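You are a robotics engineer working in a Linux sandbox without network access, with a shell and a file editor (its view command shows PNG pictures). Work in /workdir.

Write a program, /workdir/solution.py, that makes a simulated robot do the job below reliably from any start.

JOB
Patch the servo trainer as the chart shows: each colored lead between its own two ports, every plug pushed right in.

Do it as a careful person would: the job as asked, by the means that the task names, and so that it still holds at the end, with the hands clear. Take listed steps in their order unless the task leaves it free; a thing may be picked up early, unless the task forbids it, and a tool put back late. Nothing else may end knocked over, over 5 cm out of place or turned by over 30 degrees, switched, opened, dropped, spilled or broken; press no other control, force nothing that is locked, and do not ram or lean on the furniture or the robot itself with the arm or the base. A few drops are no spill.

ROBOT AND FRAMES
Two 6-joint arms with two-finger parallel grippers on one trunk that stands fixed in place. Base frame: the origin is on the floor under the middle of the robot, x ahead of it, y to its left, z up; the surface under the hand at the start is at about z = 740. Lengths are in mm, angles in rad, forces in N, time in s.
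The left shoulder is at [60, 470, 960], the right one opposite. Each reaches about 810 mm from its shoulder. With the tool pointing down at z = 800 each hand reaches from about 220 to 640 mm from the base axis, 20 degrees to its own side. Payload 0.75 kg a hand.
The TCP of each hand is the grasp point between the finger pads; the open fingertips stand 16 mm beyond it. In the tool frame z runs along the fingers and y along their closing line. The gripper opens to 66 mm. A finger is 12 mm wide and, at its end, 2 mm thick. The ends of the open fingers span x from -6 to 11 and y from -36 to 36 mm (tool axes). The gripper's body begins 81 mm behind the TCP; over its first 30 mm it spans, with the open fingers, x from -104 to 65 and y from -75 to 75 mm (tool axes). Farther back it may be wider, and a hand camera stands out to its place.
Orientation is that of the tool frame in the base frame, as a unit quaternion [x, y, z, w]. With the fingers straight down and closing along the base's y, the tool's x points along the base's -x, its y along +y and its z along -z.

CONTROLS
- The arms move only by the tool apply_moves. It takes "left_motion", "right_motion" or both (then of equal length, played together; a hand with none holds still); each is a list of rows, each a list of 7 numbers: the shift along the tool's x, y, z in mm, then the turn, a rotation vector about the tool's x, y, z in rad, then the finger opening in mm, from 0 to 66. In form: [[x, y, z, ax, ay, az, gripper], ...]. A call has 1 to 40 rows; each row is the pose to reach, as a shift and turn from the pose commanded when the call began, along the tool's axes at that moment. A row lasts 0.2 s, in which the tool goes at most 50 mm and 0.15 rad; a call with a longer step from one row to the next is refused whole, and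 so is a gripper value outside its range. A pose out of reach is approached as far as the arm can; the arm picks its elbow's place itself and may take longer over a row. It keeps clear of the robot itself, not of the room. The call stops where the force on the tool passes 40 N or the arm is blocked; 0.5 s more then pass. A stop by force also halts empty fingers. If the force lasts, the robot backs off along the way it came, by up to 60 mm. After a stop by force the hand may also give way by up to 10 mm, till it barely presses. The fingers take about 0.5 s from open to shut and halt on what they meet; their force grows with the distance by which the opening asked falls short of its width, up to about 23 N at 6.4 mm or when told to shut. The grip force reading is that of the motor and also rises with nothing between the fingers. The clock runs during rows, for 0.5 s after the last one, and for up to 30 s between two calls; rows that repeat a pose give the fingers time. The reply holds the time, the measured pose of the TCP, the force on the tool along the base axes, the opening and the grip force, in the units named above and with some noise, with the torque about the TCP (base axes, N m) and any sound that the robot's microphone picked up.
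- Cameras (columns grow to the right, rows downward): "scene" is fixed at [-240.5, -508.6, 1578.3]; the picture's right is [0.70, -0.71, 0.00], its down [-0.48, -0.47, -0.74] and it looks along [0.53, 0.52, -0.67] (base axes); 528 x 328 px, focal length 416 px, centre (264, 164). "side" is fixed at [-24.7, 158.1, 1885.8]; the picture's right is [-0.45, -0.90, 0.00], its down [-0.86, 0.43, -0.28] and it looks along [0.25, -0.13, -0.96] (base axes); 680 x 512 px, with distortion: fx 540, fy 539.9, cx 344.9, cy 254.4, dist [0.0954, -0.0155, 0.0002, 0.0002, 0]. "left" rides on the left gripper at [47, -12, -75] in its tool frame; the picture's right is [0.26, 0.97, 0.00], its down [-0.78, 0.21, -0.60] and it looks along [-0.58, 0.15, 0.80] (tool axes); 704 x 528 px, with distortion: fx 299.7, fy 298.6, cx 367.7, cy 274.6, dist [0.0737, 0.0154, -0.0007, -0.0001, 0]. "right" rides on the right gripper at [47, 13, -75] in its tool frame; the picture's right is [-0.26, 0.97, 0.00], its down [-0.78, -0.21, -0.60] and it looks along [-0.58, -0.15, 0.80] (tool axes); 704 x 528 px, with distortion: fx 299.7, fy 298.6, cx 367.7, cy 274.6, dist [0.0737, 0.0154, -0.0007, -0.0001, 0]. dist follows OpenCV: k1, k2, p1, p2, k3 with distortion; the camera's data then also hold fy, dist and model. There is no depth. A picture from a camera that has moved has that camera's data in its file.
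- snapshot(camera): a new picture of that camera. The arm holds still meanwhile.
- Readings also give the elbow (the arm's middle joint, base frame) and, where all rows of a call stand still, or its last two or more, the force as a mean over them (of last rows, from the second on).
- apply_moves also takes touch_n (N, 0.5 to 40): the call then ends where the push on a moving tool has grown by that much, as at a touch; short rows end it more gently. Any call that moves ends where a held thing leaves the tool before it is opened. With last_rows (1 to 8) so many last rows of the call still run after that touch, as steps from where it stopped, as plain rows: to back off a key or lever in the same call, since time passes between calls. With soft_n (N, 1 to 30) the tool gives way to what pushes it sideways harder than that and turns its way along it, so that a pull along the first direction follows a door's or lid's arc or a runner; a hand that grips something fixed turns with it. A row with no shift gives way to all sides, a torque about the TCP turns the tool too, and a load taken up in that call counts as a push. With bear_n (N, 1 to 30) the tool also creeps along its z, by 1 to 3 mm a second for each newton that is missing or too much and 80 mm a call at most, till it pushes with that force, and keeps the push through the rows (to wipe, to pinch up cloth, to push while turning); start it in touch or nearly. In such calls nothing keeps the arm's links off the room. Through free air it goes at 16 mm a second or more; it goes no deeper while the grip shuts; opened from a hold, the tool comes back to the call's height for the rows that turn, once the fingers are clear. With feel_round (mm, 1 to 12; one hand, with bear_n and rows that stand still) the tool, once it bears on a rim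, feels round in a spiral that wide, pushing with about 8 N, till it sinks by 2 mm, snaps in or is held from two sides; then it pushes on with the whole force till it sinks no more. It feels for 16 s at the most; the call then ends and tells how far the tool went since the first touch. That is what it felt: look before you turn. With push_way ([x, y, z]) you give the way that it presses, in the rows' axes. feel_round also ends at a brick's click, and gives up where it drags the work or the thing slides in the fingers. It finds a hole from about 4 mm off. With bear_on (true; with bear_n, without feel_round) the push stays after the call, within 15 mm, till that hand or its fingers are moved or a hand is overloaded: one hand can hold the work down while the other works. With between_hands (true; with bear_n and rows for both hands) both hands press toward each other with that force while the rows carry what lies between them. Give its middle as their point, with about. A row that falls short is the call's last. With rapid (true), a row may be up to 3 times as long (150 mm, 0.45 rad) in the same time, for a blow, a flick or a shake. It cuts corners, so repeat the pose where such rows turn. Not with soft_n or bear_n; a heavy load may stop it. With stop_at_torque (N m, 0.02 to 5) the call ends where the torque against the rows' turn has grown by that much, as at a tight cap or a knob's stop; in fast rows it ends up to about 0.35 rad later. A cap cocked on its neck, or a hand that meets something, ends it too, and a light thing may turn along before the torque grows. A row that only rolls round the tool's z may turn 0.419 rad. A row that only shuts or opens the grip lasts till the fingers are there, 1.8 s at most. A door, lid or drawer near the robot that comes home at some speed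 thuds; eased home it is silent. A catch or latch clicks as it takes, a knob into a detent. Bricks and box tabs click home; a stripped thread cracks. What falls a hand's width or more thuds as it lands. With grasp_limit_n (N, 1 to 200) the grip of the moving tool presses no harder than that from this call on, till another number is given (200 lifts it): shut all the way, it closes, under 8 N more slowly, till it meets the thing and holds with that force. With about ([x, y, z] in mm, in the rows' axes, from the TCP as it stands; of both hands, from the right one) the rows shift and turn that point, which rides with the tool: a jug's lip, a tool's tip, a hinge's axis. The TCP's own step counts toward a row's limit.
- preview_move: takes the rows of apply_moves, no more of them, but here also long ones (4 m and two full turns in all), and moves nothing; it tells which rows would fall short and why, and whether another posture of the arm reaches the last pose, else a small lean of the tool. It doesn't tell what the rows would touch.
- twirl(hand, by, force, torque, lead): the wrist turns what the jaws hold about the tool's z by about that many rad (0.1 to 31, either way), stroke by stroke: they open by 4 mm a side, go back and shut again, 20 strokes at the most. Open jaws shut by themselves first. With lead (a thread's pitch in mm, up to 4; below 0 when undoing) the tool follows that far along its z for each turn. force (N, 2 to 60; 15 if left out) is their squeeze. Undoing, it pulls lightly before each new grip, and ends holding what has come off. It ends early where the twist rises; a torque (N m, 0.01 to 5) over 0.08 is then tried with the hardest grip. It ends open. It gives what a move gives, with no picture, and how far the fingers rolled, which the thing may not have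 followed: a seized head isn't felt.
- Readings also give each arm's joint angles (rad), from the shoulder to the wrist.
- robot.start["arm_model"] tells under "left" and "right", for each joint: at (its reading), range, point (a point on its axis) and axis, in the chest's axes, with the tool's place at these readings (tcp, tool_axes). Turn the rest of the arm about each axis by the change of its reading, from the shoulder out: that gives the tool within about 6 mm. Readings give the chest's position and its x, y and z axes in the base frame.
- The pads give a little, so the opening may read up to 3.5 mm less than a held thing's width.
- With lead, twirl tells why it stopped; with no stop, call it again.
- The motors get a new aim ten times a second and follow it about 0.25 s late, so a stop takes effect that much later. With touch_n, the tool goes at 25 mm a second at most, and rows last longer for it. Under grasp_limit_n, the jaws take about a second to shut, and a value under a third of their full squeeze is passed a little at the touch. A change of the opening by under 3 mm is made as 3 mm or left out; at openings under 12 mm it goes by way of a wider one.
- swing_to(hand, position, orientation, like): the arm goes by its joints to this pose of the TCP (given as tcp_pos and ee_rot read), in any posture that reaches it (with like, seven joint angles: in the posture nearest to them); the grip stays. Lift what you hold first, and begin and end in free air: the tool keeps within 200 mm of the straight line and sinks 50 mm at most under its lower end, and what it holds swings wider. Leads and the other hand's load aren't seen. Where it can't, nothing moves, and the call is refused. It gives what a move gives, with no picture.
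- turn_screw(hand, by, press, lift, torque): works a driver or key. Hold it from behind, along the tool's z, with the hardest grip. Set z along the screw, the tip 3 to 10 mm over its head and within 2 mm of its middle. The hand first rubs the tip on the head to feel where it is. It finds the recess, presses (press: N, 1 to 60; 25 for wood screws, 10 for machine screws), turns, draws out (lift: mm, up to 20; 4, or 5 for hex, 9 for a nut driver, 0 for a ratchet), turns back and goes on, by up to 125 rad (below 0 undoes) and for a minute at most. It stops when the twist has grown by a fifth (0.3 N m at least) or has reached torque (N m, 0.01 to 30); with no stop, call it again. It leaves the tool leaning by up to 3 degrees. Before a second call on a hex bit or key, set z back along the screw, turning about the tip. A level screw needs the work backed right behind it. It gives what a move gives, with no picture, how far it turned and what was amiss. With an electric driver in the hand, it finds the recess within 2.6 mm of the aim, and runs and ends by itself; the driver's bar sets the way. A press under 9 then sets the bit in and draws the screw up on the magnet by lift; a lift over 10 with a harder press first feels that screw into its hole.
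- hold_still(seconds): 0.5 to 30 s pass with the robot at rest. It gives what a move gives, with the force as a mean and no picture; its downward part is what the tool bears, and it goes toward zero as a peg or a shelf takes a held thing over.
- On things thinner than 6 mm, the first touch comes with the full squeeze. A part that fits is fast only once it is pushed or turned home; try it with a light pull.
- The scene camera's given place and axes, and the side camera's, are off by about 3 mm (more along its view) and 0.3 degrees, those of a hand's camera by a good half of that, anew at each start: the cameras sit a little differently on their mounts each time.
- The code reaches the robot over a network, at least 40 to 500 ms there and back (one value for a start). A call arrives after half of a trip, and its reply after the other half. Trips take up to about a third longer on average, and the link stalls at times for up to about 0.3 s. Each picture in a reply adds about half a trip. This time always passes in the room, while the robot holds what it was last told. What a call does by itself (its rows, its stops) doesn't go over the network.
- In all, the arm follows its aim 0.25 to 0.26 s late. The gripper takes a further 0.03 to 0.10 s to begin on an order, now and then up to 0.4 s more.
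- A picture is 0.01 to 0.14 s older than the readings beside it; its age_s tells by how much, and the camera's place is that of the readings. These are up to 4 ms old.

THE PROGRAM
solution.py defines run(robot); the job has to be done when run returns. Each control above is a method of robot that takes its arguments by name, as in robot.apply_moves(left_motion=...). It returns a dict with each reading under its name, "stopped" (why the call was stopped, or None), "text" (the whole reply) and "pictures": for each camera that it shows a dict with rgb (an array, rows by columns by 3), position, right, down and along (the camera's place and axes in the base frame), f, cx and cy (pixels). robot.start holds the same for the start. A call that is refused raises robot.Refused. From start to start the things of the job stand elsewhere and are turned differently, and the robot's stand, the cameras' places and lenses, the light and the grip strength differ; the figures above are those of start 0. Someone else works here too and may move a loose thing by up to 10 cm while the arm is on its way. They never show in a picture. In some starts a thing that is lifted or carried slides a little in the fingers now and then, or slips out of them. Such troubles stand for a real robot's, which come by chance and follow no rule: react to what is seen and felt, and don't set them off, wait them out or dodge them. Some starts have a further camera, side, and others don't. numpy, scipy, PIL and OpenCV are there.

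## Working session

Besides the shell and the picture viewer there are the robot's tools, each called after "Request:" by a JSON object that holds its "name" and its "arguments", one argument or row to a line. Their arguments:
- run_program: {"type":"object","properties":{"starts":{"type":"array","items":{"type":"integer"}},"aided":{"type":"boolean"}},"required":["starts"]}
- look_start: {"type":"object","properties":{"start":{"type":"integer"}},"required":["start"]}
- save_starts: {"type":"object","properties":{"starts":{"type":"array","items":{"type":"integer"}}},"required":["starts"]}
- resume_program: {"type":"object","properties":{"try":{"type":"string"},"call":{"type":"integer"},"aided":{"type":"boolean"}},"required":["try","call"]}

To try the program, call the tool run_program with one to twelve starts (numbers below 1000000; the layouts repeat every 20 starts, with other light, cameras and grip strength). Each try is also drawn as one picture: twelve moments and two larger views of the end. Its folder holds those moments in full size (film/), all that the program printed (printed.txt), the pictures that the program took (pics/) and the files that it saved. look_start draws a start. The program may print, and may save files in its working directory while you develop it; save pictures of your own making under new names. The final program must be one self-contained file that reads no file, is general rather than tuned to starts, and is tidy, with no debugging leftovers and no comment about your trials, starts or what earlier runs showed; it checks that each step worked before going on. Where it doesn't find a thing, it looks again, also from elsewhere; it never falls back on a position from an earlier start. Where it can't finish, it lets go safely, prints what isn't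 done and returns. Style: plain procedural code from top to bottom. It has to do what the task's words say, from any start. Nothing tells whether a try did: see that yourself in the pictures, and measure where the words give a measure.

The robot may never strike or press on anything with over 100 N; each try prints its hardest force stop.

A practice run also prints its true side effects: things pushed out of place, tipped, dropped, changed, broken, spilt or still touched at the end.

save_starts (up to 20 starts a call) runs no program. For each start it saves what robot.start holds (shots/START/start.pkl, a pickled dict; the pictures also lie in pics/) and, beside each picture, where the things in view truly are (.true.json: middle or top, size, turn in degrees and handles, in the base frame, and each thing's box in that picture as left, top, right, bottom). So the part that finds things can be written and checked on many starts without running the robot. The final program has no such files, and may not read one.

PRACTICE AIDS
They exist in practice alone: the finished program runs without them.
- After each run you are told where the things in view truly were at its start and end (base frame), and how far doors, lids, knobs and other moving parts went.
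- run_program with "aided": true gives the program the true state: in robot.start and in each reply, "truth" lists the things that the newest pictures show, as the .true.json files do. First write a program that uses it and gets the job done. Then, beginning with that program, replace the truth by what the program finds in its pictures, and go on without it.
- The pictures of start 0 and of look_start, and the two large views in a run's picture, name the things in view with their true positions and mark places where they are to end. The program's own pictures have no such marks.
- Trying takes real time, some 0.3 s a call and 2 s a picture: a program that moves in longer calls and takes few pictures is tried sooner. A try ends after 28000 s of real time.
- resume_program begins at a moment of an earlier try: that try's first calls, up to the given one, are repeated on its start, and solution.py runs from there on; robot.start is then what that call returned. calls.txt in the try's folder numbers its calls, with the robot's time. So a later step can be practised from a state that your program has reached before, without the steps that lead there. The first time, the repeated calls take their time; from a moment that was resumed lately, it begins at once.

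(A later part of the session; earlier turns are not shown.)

```bash
cd /workdir; cat src/a_base.py src/b_arm.py
```

```text
"""Patch the servo trainer as its chart shows.

Lengths are in mm, angles in rad unless a name says degrees. A pose is a 4 x 4 matrix.
The trainer's frame has its origin on the table under the middle of the row of ports,
x into the ports and z up. A plug's frame has its origin in the middle of its body and
x along its pin.
"""
import itertools

import cv2
import numpy as np
from scipy import ndimage
from scipy.optimize import least_squares
from scipy.spatial.transform import Rotation

HANDS = ("left", "right")
OTHER = {"left": "right", "right": "left"}
SIDE = {"left": 1.0, "right": -1.0}
JOINTS = [0, 1, 3, 4, 5, 6]
TABLE_Z = 740.0

PORT_Y = 297.5 - np.cumsum([0, 70, 45, 45, 70, 45, 45, 70, 45, 70, 45, 45])
MODULES = ((0, 0), (1, 3), (4, 6), (7, 8), (9, 11))
PORT_Z = 47.0
RING_R = 8.6
PANEL_HALF = 31.05
PANEL_Z = (4.2, 80.7)
LABEL_X = (4.95, 54.5)
BOX_SIZE = (100.0, 331.0, 85.2)

S = {}


# ---------------------------------------------------------------- geometry

def pose(rot=None, pos=None):
    out = np.eye(4)
    if rot is not None:
        out[:3, :3] = rot
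    if pos is not None:
        out[:3, 3] = pos
    return out


def shift(x=0.0, y=0.0, z=0.0):
    return pose(pos=[x, y, z])


def turn(axis, degrees):
    return pose(Rotation.from_euler(axis, degrees, degrees=True).as_matrix())


def twist(v):
    return pose(Rotation.from_rotvec(v[3:6]).as_matrix(), v[:3])


def untwist(t):
    return np.r_[t[:3, 3], Rotation.from_matrix(t[:3, :3]).as_rotvec()]


def inv(t):
    return pose(t[:3, :3].T, -t[:3, :3].T @ t[:3, 3])


def carry(t, points):
    return np.asarray(points, float) @ t[:3, :3].T + t[:3, 3]


def blend(a, b, u):
    rot = Rotation.from_matrix(a[:3, :3].T @ b[:3, :3]).as_rotvec()
    return pose(a[:3, :3] @ Rotation.from_rotvec(u * rot).as_matrix(), a[:3, 3] + u * (b[:3, 3] - a[:3, 3]))


def apart(a, b):
    return np.linalg.norm(a[:3, 3] - b[:3, 3])


def heading(t):
    return np.degrees(np.arctan2(t[1, 0], t[0, 0]))


def wrap(degrees):
    return (degrees + 180.0) % 360.0 - 180.0


def tool_at(pos, yaw=0.0, tilt=0.0, roll=0.0):
    """The tool over pos, facing yaw, its fingers tilted forward from straight down."""
    return pose(pos=pos) @ turn("z", yaw) @ turn("x", roll) @ turn("y", 180.0 - tilt)


# ---------------------------------------------------------------- cameras

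def make_view(picture):
    axes = np.array([picture["right"], picture["down"], picture["along"]], float).T
    rgb = np.asarray(picture["rgb"]).astype(np.float32)
    return {"rgb": rgb, "gray": cv2.GaussianBlur(rgb.mean(2), (0, 0), 0.7),
            "pose": pose(Rotation.from_matrix(axes).as_matrix(), picture["position"]),
            "f": np.array([picture["f"], picture.get("fy", picture["f"])], float),
            "c": np.array([picture["cx"], picture["cy"]], float),
            "dist": np.array(picture.get("dist", np.zeros(5)), float)}


def pixels(view, cam_points):
    """Pixels of points given in the camera's frame; far outside for those not in front."""
    depth = np.maximum(cam_points[..., 2], 1e-3)
    x = np.clip(cam_points[..., 0] / depth, -2.0, 2.0)
    y = np.clip(cam_points[..., 1] / depth, -2.0, 2.0)
    k1, k2, p1, p2, k3 = view["dist"]
    r = x * x + y * y
    gain = np.maximum(1 + r * (k1 + r * (k2 + r * k3)), 0.7)
    u = x * gain + 2 * p1 * x * y + p2 * (r + 2 * x * x)
    v = y * gain + 2 * p2 * x * y + p1 * (r + 2 * y * y)
    return np.stack([u, v], -1) * view["f"] + view["c"]


def project(view, points):
    return pixels(view, carry(inv(view["pose"]), points))


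def cam_rays(view, uv):
    matrix = np.array([[view["f"][0], 0, view["c"][0]], [0, view["f"][1], view["c"][1]], [0, 0, 1]])
    flat = cv2.undistortPoints(np.asarray(uv, float).reshape(-1, 1, 2), matrix, view["dist"]).reshape(-1, 2)
    return np.c_[flat, np.ones(len(flat))]


def sample(image, uv, outside=np.nan):
    uv = np.asarray(uv, np.float32)
    flat = uv.reshape(-1, 2)
    count = len(flat)
    flat = np.pad(flat, ((0, 1024 - count % 1024), (0, 0))).reshape(-1, 1024, 2)
    got = cv2.remap(image, flat, None, cv2.INTER_LINEAR, borderValue=(outside,) * 4)
    return got.reshape((-1,) + image.shape[2:])[:count].reshape(uv.shape[:-1] + image.shape[2:])


def edge_search(image, uv, normals, span):
    """The steepest rise of image along each normal: offset, steepness, level and validity."""
    steps = np.arange(-span - 0.5, span + 0.6, 0.5)
    profile = sample(image, uv[:, None] + steps[None, :, None] * normals[:, None])
    ok = np.isfinite(profile).all(1)
    profile = np.nan_to_num(profile)
    slope = profile[:, 2:] - profile[:, :-2]
    rows = np.arange(len(uv))
    best = np.clip(slope.argmax(1), 1, slope.shape[1] - 2)
    before, peak, after = slope[rows, best - 1], slope[rows, best], slope[rows, best + 1]
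    offset = steps[1:-1][best] + 0.25 * (before - after) / np.minimum(before - 2 * peak + after, -1e-6)
    return offset, peak, profile[rows, best + 1], ok & (peak >= before) & (peak >= after)


# ---------------------------------------------------------------- the arms

STIFFNESS = np.array([150e3, 200e3, 260e3, 65e3, 190e3, 30e3])


def about_z(angle):
    c, s = np.cos(angle), np.sin(angle)
    return np.array([[c, -s, 0], [s, c, 0], [0, 0, 1]])


def about_y(angle):
    c, s = np.cos(angle), np.sin(angle)
    return np.array([[c, 0, s], [0, 1, 0], [-s, 0, c]])


def set_up_arm(hand, start):
    model = start["arm_model"][hand]
    points = np.array(model["point"], float)[JOINTS]
    at = np.array(model["at"], float)[JOINTS]
    way = np.sign(model["axis"][0][2])
    read = read_pose(hand, start)
    S[hand] = {"shoulder": points[1] + start["chest position"],
               "signs": np.array([way, 1, 1, way, 1, way]),
               "upper": (about_z(way * at[0]) @ about_y(at[1])).T @ (points[2] - points[1]) * [1, 0, 1],
               "fore": np.linalg.norm(points[4] - points[2]),
               "hand": np.linalg.norm(model["tcp"] - points[4]),
               "range": np.array(model["range"], float)[JOINTS],
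               "mount": inv(read) @ make_view(start["pictures"][hand])["pose"],
               "errors": np.zeros(12), "aim": read, "way": np.zeros(6), "grip": 66.0, "lost": True}
    S[hand]["nominal mount"] = S[hand]["mount"]


def read_pose(hand, reply):
    return pose(Rotation.from_quat(reply[hand + "_ee_rot"]).as_matrix(), reply[hand + "_tcp_pos"])


def arm_chain(hand, q):
    """The tool's pose by the motors' readings q, with each joint's axis and a point on it."""
    arm = S[hand]
    a = q * arm["signs"]
    upper = about_z(a[0]) @ about_y(a[1])
    fore = upper @ about_y(a[2]) @ about_z(a[3])
    rot = fore @ about_y(a[4]) @ about_z(a[5])
    elbow = arm["shoulder"] + upper @ arm["upper"]
    wrist = elbow + fore[:, 2] * arm["fore"]
    axes = np.array([[0, 0, 1], upper[:, 1], upper[:, 1], fore[:, 2], fore[:, 1], rot[:, 2]]) * arm["signs"][:, None]
    points = np.array([arm["shoulder"], arm["shoulder"], elbow, wrist, wrist, wrist])
    return pose(rot, wrist + rot[:, 2] * arm["hand"]), axes, points


def motor_pose(hand, q):
    return arm_chain(hand, q)[0]


def motor_joints(hand, tool):
    """The elbow-up posture that gives this pose by the motors' readings, or None."""
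    arm = S[hand]
    reach = tool[:3, 3] - tool[:3, 2] * arm["hand"] - arm["shoulder"]
    upper, span = np.linalg.norm(arm["upper"]), np.linalg.norm(reach)
    bend = (span ** 2 - upper ** 2 - arm["fore"] ** 2) / (2 * upper * arm["fore"])
    if abs(bend) > 1:
        return None
    bend, kink = np.arccos(bend), np.arctan2(arm["upper"][0], arm["upper"][2])
    base = np.arctan2(reach[1], reach[0])
    lean = np.arccos(reach[2] / span) - np.arctan2(arm["fore"] * np.sin(bend), upper + arm["fore"] * np.cos(bend))
    rest = (about_z(base) @ about_y(lean + bend)).T @ tool[:3, :3]
    return arm["signs"] * [base, lean - kink, bend + kink, np.arctan2(rest[1, 2], rest[0, 2]),
                           np.arccos(np.clip(rest[2, 2], -1, 1)), np.arctan2(rest[2, 1], -rest[2, 0])]


def true_pose(hand, q, errors=None):
    errors = S[hand]["errors"] if errors is None else errors
    return motor_pose(hand, q + errors[:6]) @ twist(errors[6:])


def joints_for(hand, tool):
    errors = S[hand]["errors"]
    q = motor_joints(hand, tool @ inv(twist(errors[6:])))
    return None if q is None else q - errors[:6]


def hand_pose(hand):
    return true_pose(hand, S[hand]["q"])


def posture(hand, tool):
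    """The joints for this true pose if they keep off their limits and singular postures, else None."""
    q = joints_for(hand, tool)
    low, high = S[hand]["range"].T
    if q is None or (q < low + 0.08).any() or (q > high - 0.08).any() or q[2] < 0.75 or abs(q[3]) > 2.0 or q[4] < 0.3:
        return None
    return q


def strain(q):
    """How awkward a posture is: stretched, with a straight wrist, or rolled to the limit."""
    return 6 * max(1.25 - q[2], 0) + 8 * max(0.55 - q[4], 0) + 4 * max(abs(q[5]) - 2.7, 0)


def jacobian(hand, q):
    tool, axes, points = arm_chain(hand, q)
    return np.cross(axes, tool[:3, 3] - points).T


def take_readings(reply):
    for hand in HANDS:
        arm = S[hand]
        coarse = np.array(reply[hand + "_joint angles"], float)[JOINTS]
        fine = motor_joints(hand, read_pose(hand, reply))
        arm["q"] = fine if fine is not None and np.abs(fine - coarse).max() < 0.01 else coarse
        arm["force"] = np.array(reply[hand + "_ft_force"], float)
        arm["opening"] = reply[hand + "_opening"]
    return reply


def drag(hand, q, way):
    """How far each motor's aim has to lead its joint to move it this way against friction and weight."""
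    tool, _, points = arm_chain(hand, q)
    shoulder_arm, elbow_arm = np.linalg.norm((0.7 * points[3] + 0.3 * tool[:3, 3] - points[1:3])[:, :2], axis=1)
    low = -np.array([0.001, 0.018 + 5.4e-5 * shoulder_arm, 0.002 + 4e-5 * elbow_arm, 0.004, 0.004, 0.003])
    high = np.array([0.001, -0.003, 0.003, 0.004, 0.004, 0.003])
    return (high + low) / 2 + way * (high - low) / 2


def swing(hand, q):
    """Go by the joints; this also makes the motors' aim known."""
    arm = S[hand]
    aim = motor_pose(hand, q + drag(hand, q, 0))
    like = np.zeros(7)
    like[JOINTS] = q
    try:
        reply = S["robot"].swing_to(hand=hand, position=aim[:3, 3].tolist(), like=like.tolist(),
                                    orientation=Rotation.from_matrix(aim[:3, :3]).as_quat().tolist())
    except S["robot"].Refused as refusal:
        say("swing refused", refusal)  #D
        return False
    take_readings(reply)
    arm["way"], arm["lost"] = np.zeros(6), bool(reply["stopped"])
    arm["aim"] = motor_pose(hand, arm["q"]) if arm["lost"] else aim
    return not arm["lost"]


def play(hand, aims, grip):
    """Send the motors' aims, a pose for each row; False if the arm was stopped or fell short."""
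    arm = S[hand]
    for first in range(0, len(aims), 40):
        back, part = inv(arm["aim"]), aims[first:first + 40]
        rows = [untwist(back @ aim).tolist() + [float(grip)] for aim in part]
        reply = take_readings(S["robot"].apply_moves(**{hand + "_motion": rows}))
        arm["aim"], arm["grip"] = part[-1], grip
        if reply["stopped"] or "short" in reply["text"]:
            arm["aim"], arm["lost"] = motor_pose(hand, arm["q"]), True
            return False
    return True


def follow(hand, postures, grip=None, rest=1, push=(0, 0, 0)):
    """Lead the joints through these postures, each motor's aim ahead by its drag and by the push wanted."""
    arm = S[hand]
    if any(q is None for q in postures):
        say("follow: out of reach")  #D
        return False
    if arm["lost"]:
        swing(hand, arm["q"])
    aims, before = [], arm["q"]
    for q in postures:
        moving = np.abs(q - before) > 7e-4
        arm["way"], before = np.where(moving, np.sign(q - before), arm["way"]), np.where(moving, q, before)
        aim = motor_pose(hand, q + drag(hand, q, arm["way"]) + jacobian(hand, q).T @ push / STIFFNESS)
        aims += line(aims[-1] if aims else arm["aim"], aim, 48, 0.14)
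    return play(hand, aims + aims[-1:] * rest, arm["grip"] if grip is None else grip)


def line(start, goal, step, angle=0.1):
    change = untwist(inv(start) @ goal)
    count = int(max(np.linalg.norm(change[:3]) / step, np.linalg.norm(change[3:]) / angle)) + 1
    return [blend(start, goal, (k + 1) / count) for k in range(count)]


def go(hand, goal, step=10, **options):
    """Move the tool straight to a true pose nearby."""
    return follow(hand, [joints_for(hand, tool) for tool in line(hand_pose(hand), goal, step)], **options)


def steer(hand, goals, step=8):
    """Move through true poses, each time making up for the miss at the one before; the lead it took, or None."""
    lead = np.zeros(3)
    for goal in goals:
        if not go(hand, pose(pos=lead) @ goal, step):
            return None
        lead = np.clip(lead + 0.7 * (goal[:3, 3] - hand_pose(hand)[:3, 3]), -2.5, 2.5)
    return lead


def set_grip(hand, opening):
    play(hand, [S[hand]["aim"]] * 4, opening)
    return S[hand]["opening"]


def look(hand):
    """A picture of the hand's camera, placed where that camera truly is."""
    arm = S[hand]
    view = make_view(S["robot"].snapshot(camera=hand)["pictures"][hand])
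    q = motor_joints(hand, view["pose"] @ inv(arm["nominal mount"]))
    if q is not None and np.abs(q - arm["q"]).max() < 0.1:
        arm["q"] = q
    view.update(hand=hand, q=arm["q"], opening=arm["opening"])
    return place_view(view)


def place_view(view):
    view["pose"] = true_pose(view["hand"], view["q"]) @ S[view["hand"]]["mount"]
    view["clear"] = clear_of_fingers(view)
    return view
```

```bash
cd /workdir; cat src/c_trainer.py src/d_hand.py src/e_plug.py
```

```text
# ---------------------------------------------------------------- the trainer

def trainer_edges():
    """Points on the printed edges, with the way from dark to light and the face's normal."""
    front, top = [-1, 0, 0], [0, 0, 1]
    rows = []
    for y in PORT_Y:
        for angle in np.arange(16) * np.pi / 8:
            out = np.array([0, np.cos(angle), np.sin(angle)])
            rows.append([np.array([0, y, PORT_Z]) + RING_R * out, -out, front])
    for first, last in MODULES:
        high, low = PORT_Y[first] + PANEL_HALF, PORT_Y[last] - PANEL_HALF
        for y in np.linspace(low + 6, high - 6, int((high - low) / 8)):
            rows.append([[0, y, PANEL_Z[1]], [0, 0, 1], front])
            rows.append([[0, y, PANEL_Z[0]], [0, 0, -1], front])
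            rows.append([[LABEL_X[0], y, BOX_SIZE[2]], [-1, 0, 0], top])
            rows.append([[LABEL_X[1], y, BOX_SIZE[2]], [1, 0, 0], top])
        for y, way in ((high, 1), (low, -1)):
            if abs(y) < PORT_Y[0]:
                for u in np.linspace(0.1, 0.9, 14):
                    rows.append([[0, y, PANEL_Z[0] + u * np.ptp(PANEL_Z)], [0, way, 0], front])
                    rows.append([[LABEL_X[0] + u * np.ptp(LABEL_X), y, BOX_SIZE[2]], [0, way, 0], top])
    return np.array(rows, float).transpose(1, 0, 2)


EDGES, EDGE_WAYS, EDGE_FACES = trainer_edges()


def edges_in_view(view, seen):
    """Pixels, normals and visibility of the edges, for the trainer's pose in the camera's frame."""
    points = carry(seen, EDGES)
    rot = seen[:3, :3].T
    uv = pixels(view, points)
    along = pixels(view, points + 0.1 * np.cross(EDGE_FACES, EDGE_WAYS) @ rot) - uv
    across = pixels(view, points + 0.1 * EDGE_WAYS @ rot) - uv
    normals = np.c_[-along[:, 1], along[:, 0]]
    normals *= (np.sign((normals * across).sum(1)) / (np.linalg.norm(normals, axis=1) + 1e-9))[:, None]
    facing = ((EDGE_FACES @ rot) * points).sum(1) < -0.3 * np.linalg.norm(points, axis=1)
    clear = sample(view["clear"], uv, 0.0) > 0.99 if "clear" in view else np.isfinite(sample(view["gray"], uv))
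    return uv, normals, facing & clear & (points[:, 2] > 20)


def track_trainer(view, seen, spans, prior=(30.0, 0.2)):
    """Fit the trainer's pose in the camera's frame to the picture's edges."""
    weights = 1.0 / np.repeat(prior, 3)
    first = seen
    for span in spans:
        uv, normals, visible = edges_in_view(view, seen)
        offset, peak, level, ok = edge_search(view["gray"], uv, normals, span)
        ok &= visible & (peak > 0.08 * level) & (peak > 2.5)
        if ok.sum() < 12:
            return {"seen": seen, "hits": 0, "share": 0.0}
        target, normals, points = (uv + offset[:, None] * normals)[ok], normals[ok], EDGES[ok]
        for _ in range(4):
            at = carry(seen, points)
            here = pixels(view, at)
            miss = ((here - target) * normals).sum(1)
            slope = np.stack([((pixels(view, at + 0.01 * e) - here) * normals).sum(1) * 100 for e in np.eye(3)], 1)
            jac = np.c_[slope, np.cross(at, slope)]
            trust = 1 / (1 + (miss * 6 / span) ** 2) / 0.3
            info = jac.T @ (jac * trust[:, None])
            step = np.linalg.solve(info + np.diag(weights ** 2),
                                   -jac.T @ (miss * trust) - weights ** 2 * untwist(seen @ inv(first)))
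            seen = twist(step) @ seen
    hits = int((np.abs(miss) < 0.7).sum())
    return {"seen": seen, "hits": hits, "share": hits / visible.sum(), "info": info}


def trainer_guesses(view, count=4):
    """Likely trainer poses: its dark labels on the white top, matched in a view from above."""
    scale = 3.0
    xs, ys = np.meshgrid(np.arange(-21, 87, scale), np.arange(-348, 349, scale), indexing="ij")
    template = ((xs > 0) & (np.abs(ys) < BOX_SIZE[1])).astype(np.float32)
    template[(xs <= 0) | (np.abs(ys) >= BOX_SIZE[1])] = 0.5
    for first, last in MODULES:
        template[(xs > LABEL_X[0]) & (xs < LABEL_X[1]) & (ys < PORT_Y[first] + PANEL_HALF)
                 & (ys > PORT_Y[last] - PANEL_HALF)] = 0.0
    template = cv2.GaussianBlur(template, (0, 0), 0.8)
    template -= cv2.GaussianBlur(template, (0, 0), 3.0)
    gx, gy = np.meshgrid(np.arange(300, 850, scale), np.arange(-650, 750, scale), indexing="ij")
    grid = np.stack([gx, gy, np.full_like(gx, TABLE_Z + BOX_SIZE[2])], -1)
    found = []
    for yaw in np.arange(-20, 20.1, 1.0):
        frame = shift(550, 0, 0) @ turn("z", yaw) @ shift(-550, 0, 0)
        flat = np.log(sample(view["gray"], project(view, carry(frame, grid)), 60.0) + 20)
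        flat = np.clip(flat - cv2.GaussianBlur(flat, (0, 0), 3.0), -0.3, 0.3)
        match = cv2.matchTemplate(flat, template, cv2.TM_CCORR)
        for _ in range(2):
            i, j = np.unravel_index(match.argmax(), match.shape)
            found.append((match[i, j], frame @ shift(gx[i, j] - xs[0, 0], gy[i, j] - ys[0, 0], TABLE_Z)))
            match[max(i - 5, 0):i + 6, max(j - 10, 0):j + 11] = -np.inf
    guesses = []
    for _, guess in sorted(found, key=lambda item: -item[0]):
        if all(np.linalg.norm(guess[:3, 3] - known[:3, 3]) > 25 for known in guesses):
            guesses.append(guess)
    return guesses[:count]


def sight_trainer(view, trainer, doubt):
    """Fit the trainer in a hand's picture; the hand may be turned by up to doubt from where it seems."""
    expected = inv(view["pose"]) @ trainer
    if doubt < 0.02:
        return track_trainer(view, expected, (4, 3, 2, 2), (3.0, 0.02))
    _, normals, visible = edges_in_view(view, expected)
    soft = np.log(cv2.GaussianBlur(view["gray"], (0, 0), 2.5) + 15)
    slopes = np.dstack(np.gradient(soft)[::-1])
    steps = np.arange(-doubt, doubt + 1e-6, 0.016)
    turns = np.stack(np.meshgrid(steps, steps, steps[::2]), -1).reshape(-1, 3)
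    pivot = inv(S[view["hand"]]["mount"])[:3, 3]
    points = carry(expected, EDGES[visible][::2]) - pivot
    moved = points @ Rotation.from_rotvec(turns).as_matrix().transpose(0, 2, 1) + pivot
    rise = (sample(slopes, pixels(view, moved), 0.0) * normals[visible][::2]).sum(-1)
    score = np.clip(rise, -0.04, 0.04).sum(1)
    fits = []
    for _ in range(10):
        best = turns[score.argmax()]
        score[np.abs(turns - best).max(1) < 0.02] = -np.inf
        seen = pose(pos=pivot) @ twist(np.r_[0, 0, 0, best]) @ pose(pos=-pivot) @ expected
        fits.append(track_trainer(view, seen, (8, 6, 6, 4, 3, 2, 2), (12.0, 0.05)))
    return max(fits, key=lambda fit: fit["hits"])


def add_sight(view, fit):
    if fit["hits"] < 60 or fit["share"] < 0.55:
        return False
    spread = 3 * np.linalg.inv(fit["info"] + np.eye(6) * 1e-4) + np.diag(np.repeat([0.25, 0.001], 3) ** 2)
    S["sights"].append({"hand": view["hand"], "q": view["q"], "seen": fit["seen"],
                        "weight": np.linalg.cholesky(np.linalg.inv(spread)).T})
    return True


def calibrate():
    """Fit the trainer's place and each arm's joint and tool errors to all sights of the trainer."""
    arm_spread = [0.012, 0.008, 0.008, 0.04, 0.04, 0.04, 3, 3, 3, 0.01, 0.01, 0.04]
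    spread = np.r_[1e3, 1e3, 1.0, 1.0, arm_spread, arm_spread]

    def placed(x):
        return pose(about_z(x[3]), [x[0], x[1], TABLE_Z + x[2]])

    def misses(x):
        out = []
        for sight in S["sights"]:
            hand = sight["hand"]
            camera = true_pose(hand, sight["q"], x[4:16] if hand == "left" else x[16:]) @ S[hand]["mount"]
            miss = sight["weight"] @ untwist(inv(camera) @ placed(x) @ inv(sight["seen"]))
            out.append(miss / (1 + miss @ miss / 40) ** 0.35)
        return np.r_[np.ravel(out), x / spread]

    trainer = S["trainer"]
    x = np.r_[trainer[:3, 3] - [0, 0, TABLE_Z], np.radians(heading(trainer)), S["left"]["errors"], S["right"]["errors"]]
    x = least_squares(misses, x, x_scale=np.minimum(spread, 5), max_nfev=12).x
    S["trainer"], S["left"]["errors"], S["right"]["errors"] = placed(x), x[4:16], x[16:]
    return np.linalg.norm(misses(x)[:-len(x)].reshape(-1, 6), axis=1)


# ---------------------------------------------------------------- the fingers

FINGER_BLADE = [(7, 0, 16), (7, 2, 16), (-3, 0, 16), (-3, 2, 16), (12.7, 14, -12), (12, 2.7, -12), (16, 26, -35),
                (16, 5, -35), (-22, 26, -35), (-21.5, 5, -35), (-31, 7, -58), (-31, 30, -58), (16, 30, -58)]
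FINGER_ROOT = [(16, 5, -35), (16, 26, -35), (24, 6, -44), (24, 29, -44), (28, 7, -54), (28, 30, -54), (27, 7, -63),
               (27, 30, -63), (18, 7, -80), (18, 30, -80), (-26, 7, -80), (-26, 30, -80), (-31, 7, -58), (-31, 30, -58)]
FINGER_EDGES = (((-2.7, -0.15, 16), (-21.3, 5.1, -35), (-1, -1, 0)), ((6.9, 1.95, 16), (12.75, 13.75, -12), (1, 1, 0)))


def on_finger(points, side, opening):
    return (np.array(points, float) + [0, opening / 2, 0]) * [1, side, 1]


def find_fingers(views):
    """Correct the camera's place on the hand by the outline of the fingers in its pictures."""
    arm, view = S[views[0]["hand"]], views[0]
    brightest = np.max([each["gray"] for each in views], axis=0)
    opening = np.mean([each["opening"] for each in views])
    points, ways, outs = [], [], []
    for side in (-1, 1):
        for tip, root, out in FINGER_EDGES:
            tip, root = on_finger([tip, root], side, opening)
            for u in np.linspace(0.1, 0.95, 14):
                points.append(tip + u * (root - tip))
                ways.append(0.01 * (root - tip))
                outs.append(np.array(out) * [0.1, 0.1 * side, 0])
    points = np.array(points)

    def seen(at):
        return pixels(view, carry(inv(arm["nominal mount"]), at))

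    along = seen(points + ways) - seen(points)
    normals = np.c_[-along[:, 1], along[:, 0]] / np.linalg.norm(along, axis=1)[:, None]
    normals *= np.sign(((seen(points + outs) - seen(points)) * normals).sum(1))[:, None]
    off = np.zeros(3)
    for span in (22, 12, 6, 3, 2):
        offset, peak, _, ok = edge_search(brightest, seen(points + off), normals, span)
        ok &= peak > 5
        target = seen(points + off) + offset[:, None] * normals
        off = least_squares(lambda x: np.r_[((seen(points + x) - target) * normals).sum(1)[ok], x * 0.05],
                            off, loss="cauchy", f_scale=span / 5).x
    if ok.sum() >= 30:
        arm["mount"] = pose(pos=-off) @ arm["nominal mount"]
    return off, ok.sum()


def clear_of_fingers(view):
    """1 where the picture is not hidden by the hand's own fingers."""
    clear = np.ones(view["gray"].shape, np.float32)
    steps = np.linspace(0, 1, 8)[:, None]
    for side in (-1, 1):
        for part in (FINGER_BLADE, FINGER_ROOT):
            corners = carry(inv(S[view["hand"]]["mount"]), on_finger(part, side, view["opening"]))
            points = (corners[:, None, None] * steps + corners[None, :, None] * (1 - steps)).reshape(-1, 3)
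            outline = cv2.convexHull(pixels(view, points[points[:, 2] > 3]).round().astype(np.int32))
            cv2.fillConvexPoly(clear, outline, 0.0)
    return cv2.erode(clear, np.ones((3, 3), np.uint8))



# ---------------------------------------------------------------- seeing the plugs

HUES = {"red": (3, 19, 0.35), "orange": (-42, 21, 0.3), "yellow": (-82, 16, 0.35),
        "green": (-163, 28, 0.22), "blue": (122, 25, 0.5)}
COLORS = tuple(HUES) + ("black",)
BODY_R, BODY_HALF, PIN_R, PIN_TIP, TAIL = 7.0, 17.0, 3.0, 47.0, -27.0
SIDES, ENDS, PIN = range(3)


def ramp(x, low, high):
    return np.clip((x - low) / (high - low), 0, 1)


def color_masks(relative):
    """How much each pixel, given relative to the ground's color, looks like each lead."""
    level = np.log(np.maximum(relative, 0) + 0.035)
    red, blue = level[..., 0] - level[..., 1], level[..., 2] - level[..., 1]
    strength, hue, shade = np.hypot(red, blue), np.degrees(np.arctan2(blue, red)), relative.mean(-1)
    masks = {color: ramp(np.abs(wrap(hue - middle)), width + 4, width - 4) * ramp(strength, 0.6 * least, 1.4 * least)
             for color, (middle, width, least) in HUES.items()}
    dark = (ramp(shade, 0.65, 0.45) * np.maximum(ramp(blue - red, 0.0, 0.15), ramp(shade, 0.25, 0.15))
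            * ramp(strength, 0.75, 0.55) * (1 - masks["green"]))
    ridge = cv2.morphologyEx(level.max(-1), cv2.MORPH_BLACKHAT, np.ones((7, 7), np.uint8))
    colored = cv2.dilate(np.max(list(masks.values()), axis=0), np.ones((7, 7), np.uint8))
    masks["black"] = np.maximum(dark, ramp(ridge, 0.25, 0.55) * (1 - colored))
    return {color: mask.astype(np.float32) for color, mask in masks.items()}


def add_colors(view):
    """Add the colors relative to the table's, and a mask for each lead, to a view."""
    if "masks" in view:
        return
    rgb = cv2.GaussianBlur(view["rgb"], (0, 0), 0.6)
    x, y = np.meshgrid(np.arange(-270, -15, 6), np.arange(-480, 480, 6))
    uv = project(view, carry(S["trainer"], np.stack([x, y, 0 * x], -1)))
    table = sample(rgb, uv[sample(view["clear"], uv, 0.0) > 0.99])
    table = table[np.isfinite(table).all(1)]
    if len(table) > 80:
        S[view["hand"]]["table"] = np.median(table[table.sum(1) >= np.median(table.sum(1))], axis=0)
    view["relative"] = rgb / S[view["hand"]]["table"]
    view["masks"] = color_masks(view["relative"])


def color_signal(view, color):
    """A picture that is high on this lead and, for the bright colors, zero on the table and its shadows."""
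    relative = view["relative"]
    if color == "black":
        return -0.5 * np.log(relative.mean(2) + 0.1)
    hue = np.radians(HUES[color][0])
    return relative @ np.float32([np.cos(hue), -np.cos(hue) - np.sin(hue), np.sin(hue)]) / (relative.mean(2) + 0.3)


def plug_outline(eye):
    """Points of a plug's outline as seen from eye, with their outward ways, their tangents and their parts."""
    toward, away = np.arctan2(eye[2], eye[1]), np.hypot(eye[1], eye[2])
    rows = []

    def radial(angle):
        return np.array([0, np.cos(angle), np.sin(angle)])

    for part, radius, stations in ((SIDES, BODY_R, np.linspace(-15, 15, 12)), (PIN, PIN_R, np.linspace(22, 43, 8))):
        for side in (-1, 1):
            out = radial(toward + side * np.arccos(min(radius / away, 1.0)))
            rows += [[[x, 0, 0] + radius * out, out, [1, 0, 0], [part] * 3] for x in stations]
    for end in (-1, 1):
        for angle in toward + (end * eye[0] > BODY_HALF) * np.pi + np.linspace(-1.2, 1.2, 13):
            rows.append([[end * BODY_HALF, 0, 0] + BODY_R * radial(angle), [end, 0, 0], radial(angle + np.pi / 2), [ENDS] * 3])
    ball = np.array([PIN_TIP - 2.7, 0, 0])
    across = radial(toward + np.pi / 2)
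    ahead = np.cross(across, eye - ball) / np.linalg.norm(eye - ball)
    ahead *= np.sign(ahead[0])
    for angle in np.linspace(-0.6, 0.6, 5):
        out = ahead * np.cos(angle) + across * np.sin(angle)
        rows.append([ball + PIN_R * out, out, across * np.cos(angle) - ahead * np.sin(angle), [PIN] * 3])
    points, outs, ways, parts = np.array(rows, float).transpose(1, 0, 2)
    parts, rays = parts[:, 0], points - eye
    nearest = points - rays * ((points[:, 1:] * rays[:, 1:]).sum(1) / (rays[:, 1:] ** 2).sum(1))[:, None]
    hidden = (parts == ENDS) & (np.hypot(nearest[:, 1], nearest[:, 2]) < 4.8) & ((points[:, 0] < 0) | (eye[0] > BODY_HALF))
    hidden |= (parts == PIN) & (points[:, 0] - rays[:, 0] * BODY_R / away < BODY_HALF + 2)
    return points[~hidden], outs[~hidden], ways[~hidden], parts[~hidden]


def outline_in_view(view, color, signal, plug, span):
    """Match a plug's outline to the picture: points, their pixels, normals and parts, and how many are in sight."""
    points, outs, ways, parts = plug_outline((inv(plug) @ view["pose"])[:3, 3])
    uv = project(view, carry(plug, points))
    along = project(view, carry(plug, points + 0.1 * ways)) - uv
    normals = np.c_[-along[:, 1], along[:, 0]] / (np.linalg.norm(along, axis=1)[:, None] + 1e-9)
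    normals *= np.sign(((project(view, carry(plug, points + 0.1 * outs)) - uv) * normals).sum(1))[:, None]
    clear = sample(view["clear"], uv, 0.0) > 0.99
    offset, peak, _, ok = edge_search(-signal, uv, normals, span)
    inside = sample(view["masks"][color], uv + (offset[:, None] - 2.5) * normals, 0.0)
    ok &= (peak > 0.035) & (inside > 0.25) & (parts != PIN)
    if span <= 4:
        darker, lighter = (edge_search(way * view["gray"], uv, normals, span) for way in (1, -1))
        pin_offset, pin_peak, _, pin_ok = np.where(darker[1] > 0.7 * lighter[1], darker, lighter)
        offset = np.where(parts == PIN, pin_offset, offset)
        ok |= (parts == PIN) & (pin_ok > 0) & (pin_peak > 4)
    ok &= clear
    return points[ok], (uv + offset[:, None] * normals)[ok], normals[ok], parts[ok], int((clear & (parts != PIN)).sum())


def fit_plug(view, color, first, spread, spans, pin_weight=0.1, plug=None):
    """Fit a plug's pose to its outline; spread is the doubt of first along x, y, z, in pitch and in yaw."""
    add_colors(view)
    signal = color_signal(view, color)
    plug, bloom = first if plug is None else plug, 0.0
    weights = 1.0 / np.r_[spread, 0.5] ** 2
    free = [0, 1, 2, 4, 5]
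    for span in spans:
        points, target, normals, parts, in_sight = outline_in_view(view, color, signal, plug, span)
        for _ in range(3):
            here = project(view, carry(plug, points))
            slope = np.stack([((project(view, carry(plug, points + 0.01 * e)) - here) * normals).sum(1) * 100
                              for e in np.eye(3)], 1)
            miss = ((here - target) * normals).sum(1) + bloom * (parts != PIN)
            jac = np.c_[slope, np.cross(points, slope)[:, 1:], parts != PIN]
            trust = np.where(parts == PIN, pin_weight, 1.0) / (1 + (miss * 2.5 / span) ** 2) / span ** 2
            step = np.linalg.solve(jac.T @ (jac * trust[:, None]) + np.diag(weights),
                                   -jac.T @ (miss * trust) - weights * np.r_[untwist(inv(first) @ plug)[free], bloom])
            plug, bloom = plug @ twist(np.insert(step[:5], 3, 0)), bloom + step[5]
    good = np.abs(miss) < 1.4
    hits = int((good & (parts != PIN)).sum())
    return {"pose": plug, "color": color, "hits": hits, "share": hits / max(in_sight, 1),
            "ends": int((good & (parts == ENDS)).sum()), "pin": int((good & (parts == PIN)).sum())}


def hits_box(eye, points, low, high):
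    """Which rays from eye through the points pass through a box."""
    rays = np.where(np.abs(points - eye) < 1e-6, 1e-6, points - eye)
    a, b = (np.array(low) - eye) / rays, (np.array(high) - eye) / rays
    return np.minimum(a, b).max(-1) < np.maximum(a, b).min(-1)


MAP_STEP = 1.5
MAP_X, MAP_Y = np.meshgrid(np.arange(-360, 120, MAP_STEP), np.arange(-680, 680, MAP_STEP), indexing="ij")


def flat_masks(view, height):
    """The leads' masks laid onto a level plane over the table, and where the view shows that plane."""
    add_colors(view)
    eye = (inv(S["trainer"]) @ view["pose"])[:3, 3]
    grid = np.stack([MAP_X, MAP_Y, np.full_like(MAP_X, height)], -1)
    near = np.hypot(MAP_X - eye[0], MAP_Y - eye[1]) < 1.6 * eye[2]
    uv = np.full(MAP_X.shape + (2,), -9.0)
    uv[near] = project(view, carry(S["trainer"], grid[near]))
    shown = sample(view["clear"], uv, 0.0) > 0.5
    for box in [((0, -BOX_SIZE[1], height - 1), BOX_SIZE)] + [plugged_box(port) for port in S["plugged"]]:
        shown[shown] = ~hits_box(eye, grid[shown], *box)
    return {color: sample(mask, uv, 0.0) * shown for color, mask in view["masks"].items()}, shown


def plugs_on_table(view, colors=COLORS):
    """The plugs that lie on the table in this picture, in the base frame."""
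    flats = flat_masks(view, BODY_R)[0]
    along, across = np.meshgrid(np.arange(-15, 15.1, 3), np.arange(-5, 5.1, 2.5))
    body = np.c_[along.ravel(), across.ravel()]
    flanks = np.array([(a, b) for a in np.arange(-15, 15.1, 5) for b in (-13.0, 13.0)])
    shoulders = np.array([(a, b) for a in (-26.0, 26.0) for b in (-7.0, 7.0)])
    tries = np.stack(np.meshgrid(np.arange(-8, 9), np.arange(-8, 9), np.arange(0, 180, 7.5)), -1).reshape(-1, 3)
    cos, sin = np.cos(np.radians(tries[:, 2:])), np.sin(np.radians(tries[:, 2:]))
    plugs = []

    def filled(flat, i, j, marks):
        return sample(flat, np.stack([j + tries[:, 1:2] + (sin * marks[:, 0] + cos * marks[:, 1]) / MAP_STEP,
                                      i + tries[:, :1] + (cos * marks[:, 0] - sin * marks[:, 1]) / MAP_STEP], -1), 0.0).mean(1)

    for color in colors:
        flat = flats[color]
        thick = cv2.GaussianBlur(flat, (0, 0), 4.0 / MAP_STEP) - 0.7 * cv2.GaussianBlur(flat, (0, 0), 20.0 / MAP_STEP)
        for _ in range(8):
            i, j = np.unravel_index(thick.argmax(), thick.shape)
            if thick[i, j] < 0.4:
                break
            thick[max(i - 12, 0):i + 13, max(j - 12, 0):j + 13] = 0
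            score = filled(flat, i, j, body) - 0.6 * filled(flat, i, j, flanks) - 0.3 * filled(flat, i, j, shoulders)
            if score.max() < 0.35:
                continue
            di, dj, yaw = tries[score.argmax()]
            guess = shift(MAP_X[i, j] + di * MAP_STEP, MAP_Y[i, j] + dj * MAP_STEP, BODY_R) @ turn("z", yaw)
            plug = settle_plug(view, color, S["trainer"] @ guess)
            if plug and all(apart(plug["pose"], known["pose"]) > 12 for known in plugs):
                plugs.append(plug)
    return plugs


def cord_score(view, color, plug):
    """How much the picture shows a cord behind this plug, and none where its pin would end."""
    def band(stations, width):
        uv = project(view, carry(plug, [[[a, b, -1] for b in np.linspace(-width, width, 21)] for a in stations]))
        shown = sample(view["clear"], uv[:, 7], 0.0) > 0.5
        return (sample(view["masks"][color], uv, 0.0).max(1) - 0.5) @ shown / len(stations)

    stations, width = (np.arange(54, 76, 2.0), 12) if color == "black" else (np.arange(26, 46, 2.0), 5)
    return band(-stations, width) - band(stations, width)


def settle_plug(view, color, guess):
    """Fit a plug that lies on the table, and tell which way its pin points."""
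    size = view["f"][0] / apart(guess, view["pose"])
    wide = max(int(5 * size), 5)
    plug = fit_plug(view, color, guess, (10, 10, 0.5, 0.01, 0.3), (wide, max(wide // 2, 5), 5))["pose"]
    score = cord_score(view, color, plug)
    plug = plug @ turn("z", 180 * (score < 0))
    fit = fit_plug(view, color, plug, (5, 5, 1.5, 0.04, 0.2), (4, 3, 2, 2))
    fit.update(sure=abs(score), size=size)
    x, y = fit["pose"][:2, 3]
    plausible = fit["hits"] >= 20 and fit["share"] > 0.6 and fit["ends"] >= 3 and x > STAND_X + 2 and abs(y) < 610
    return fit if plausible else None
```

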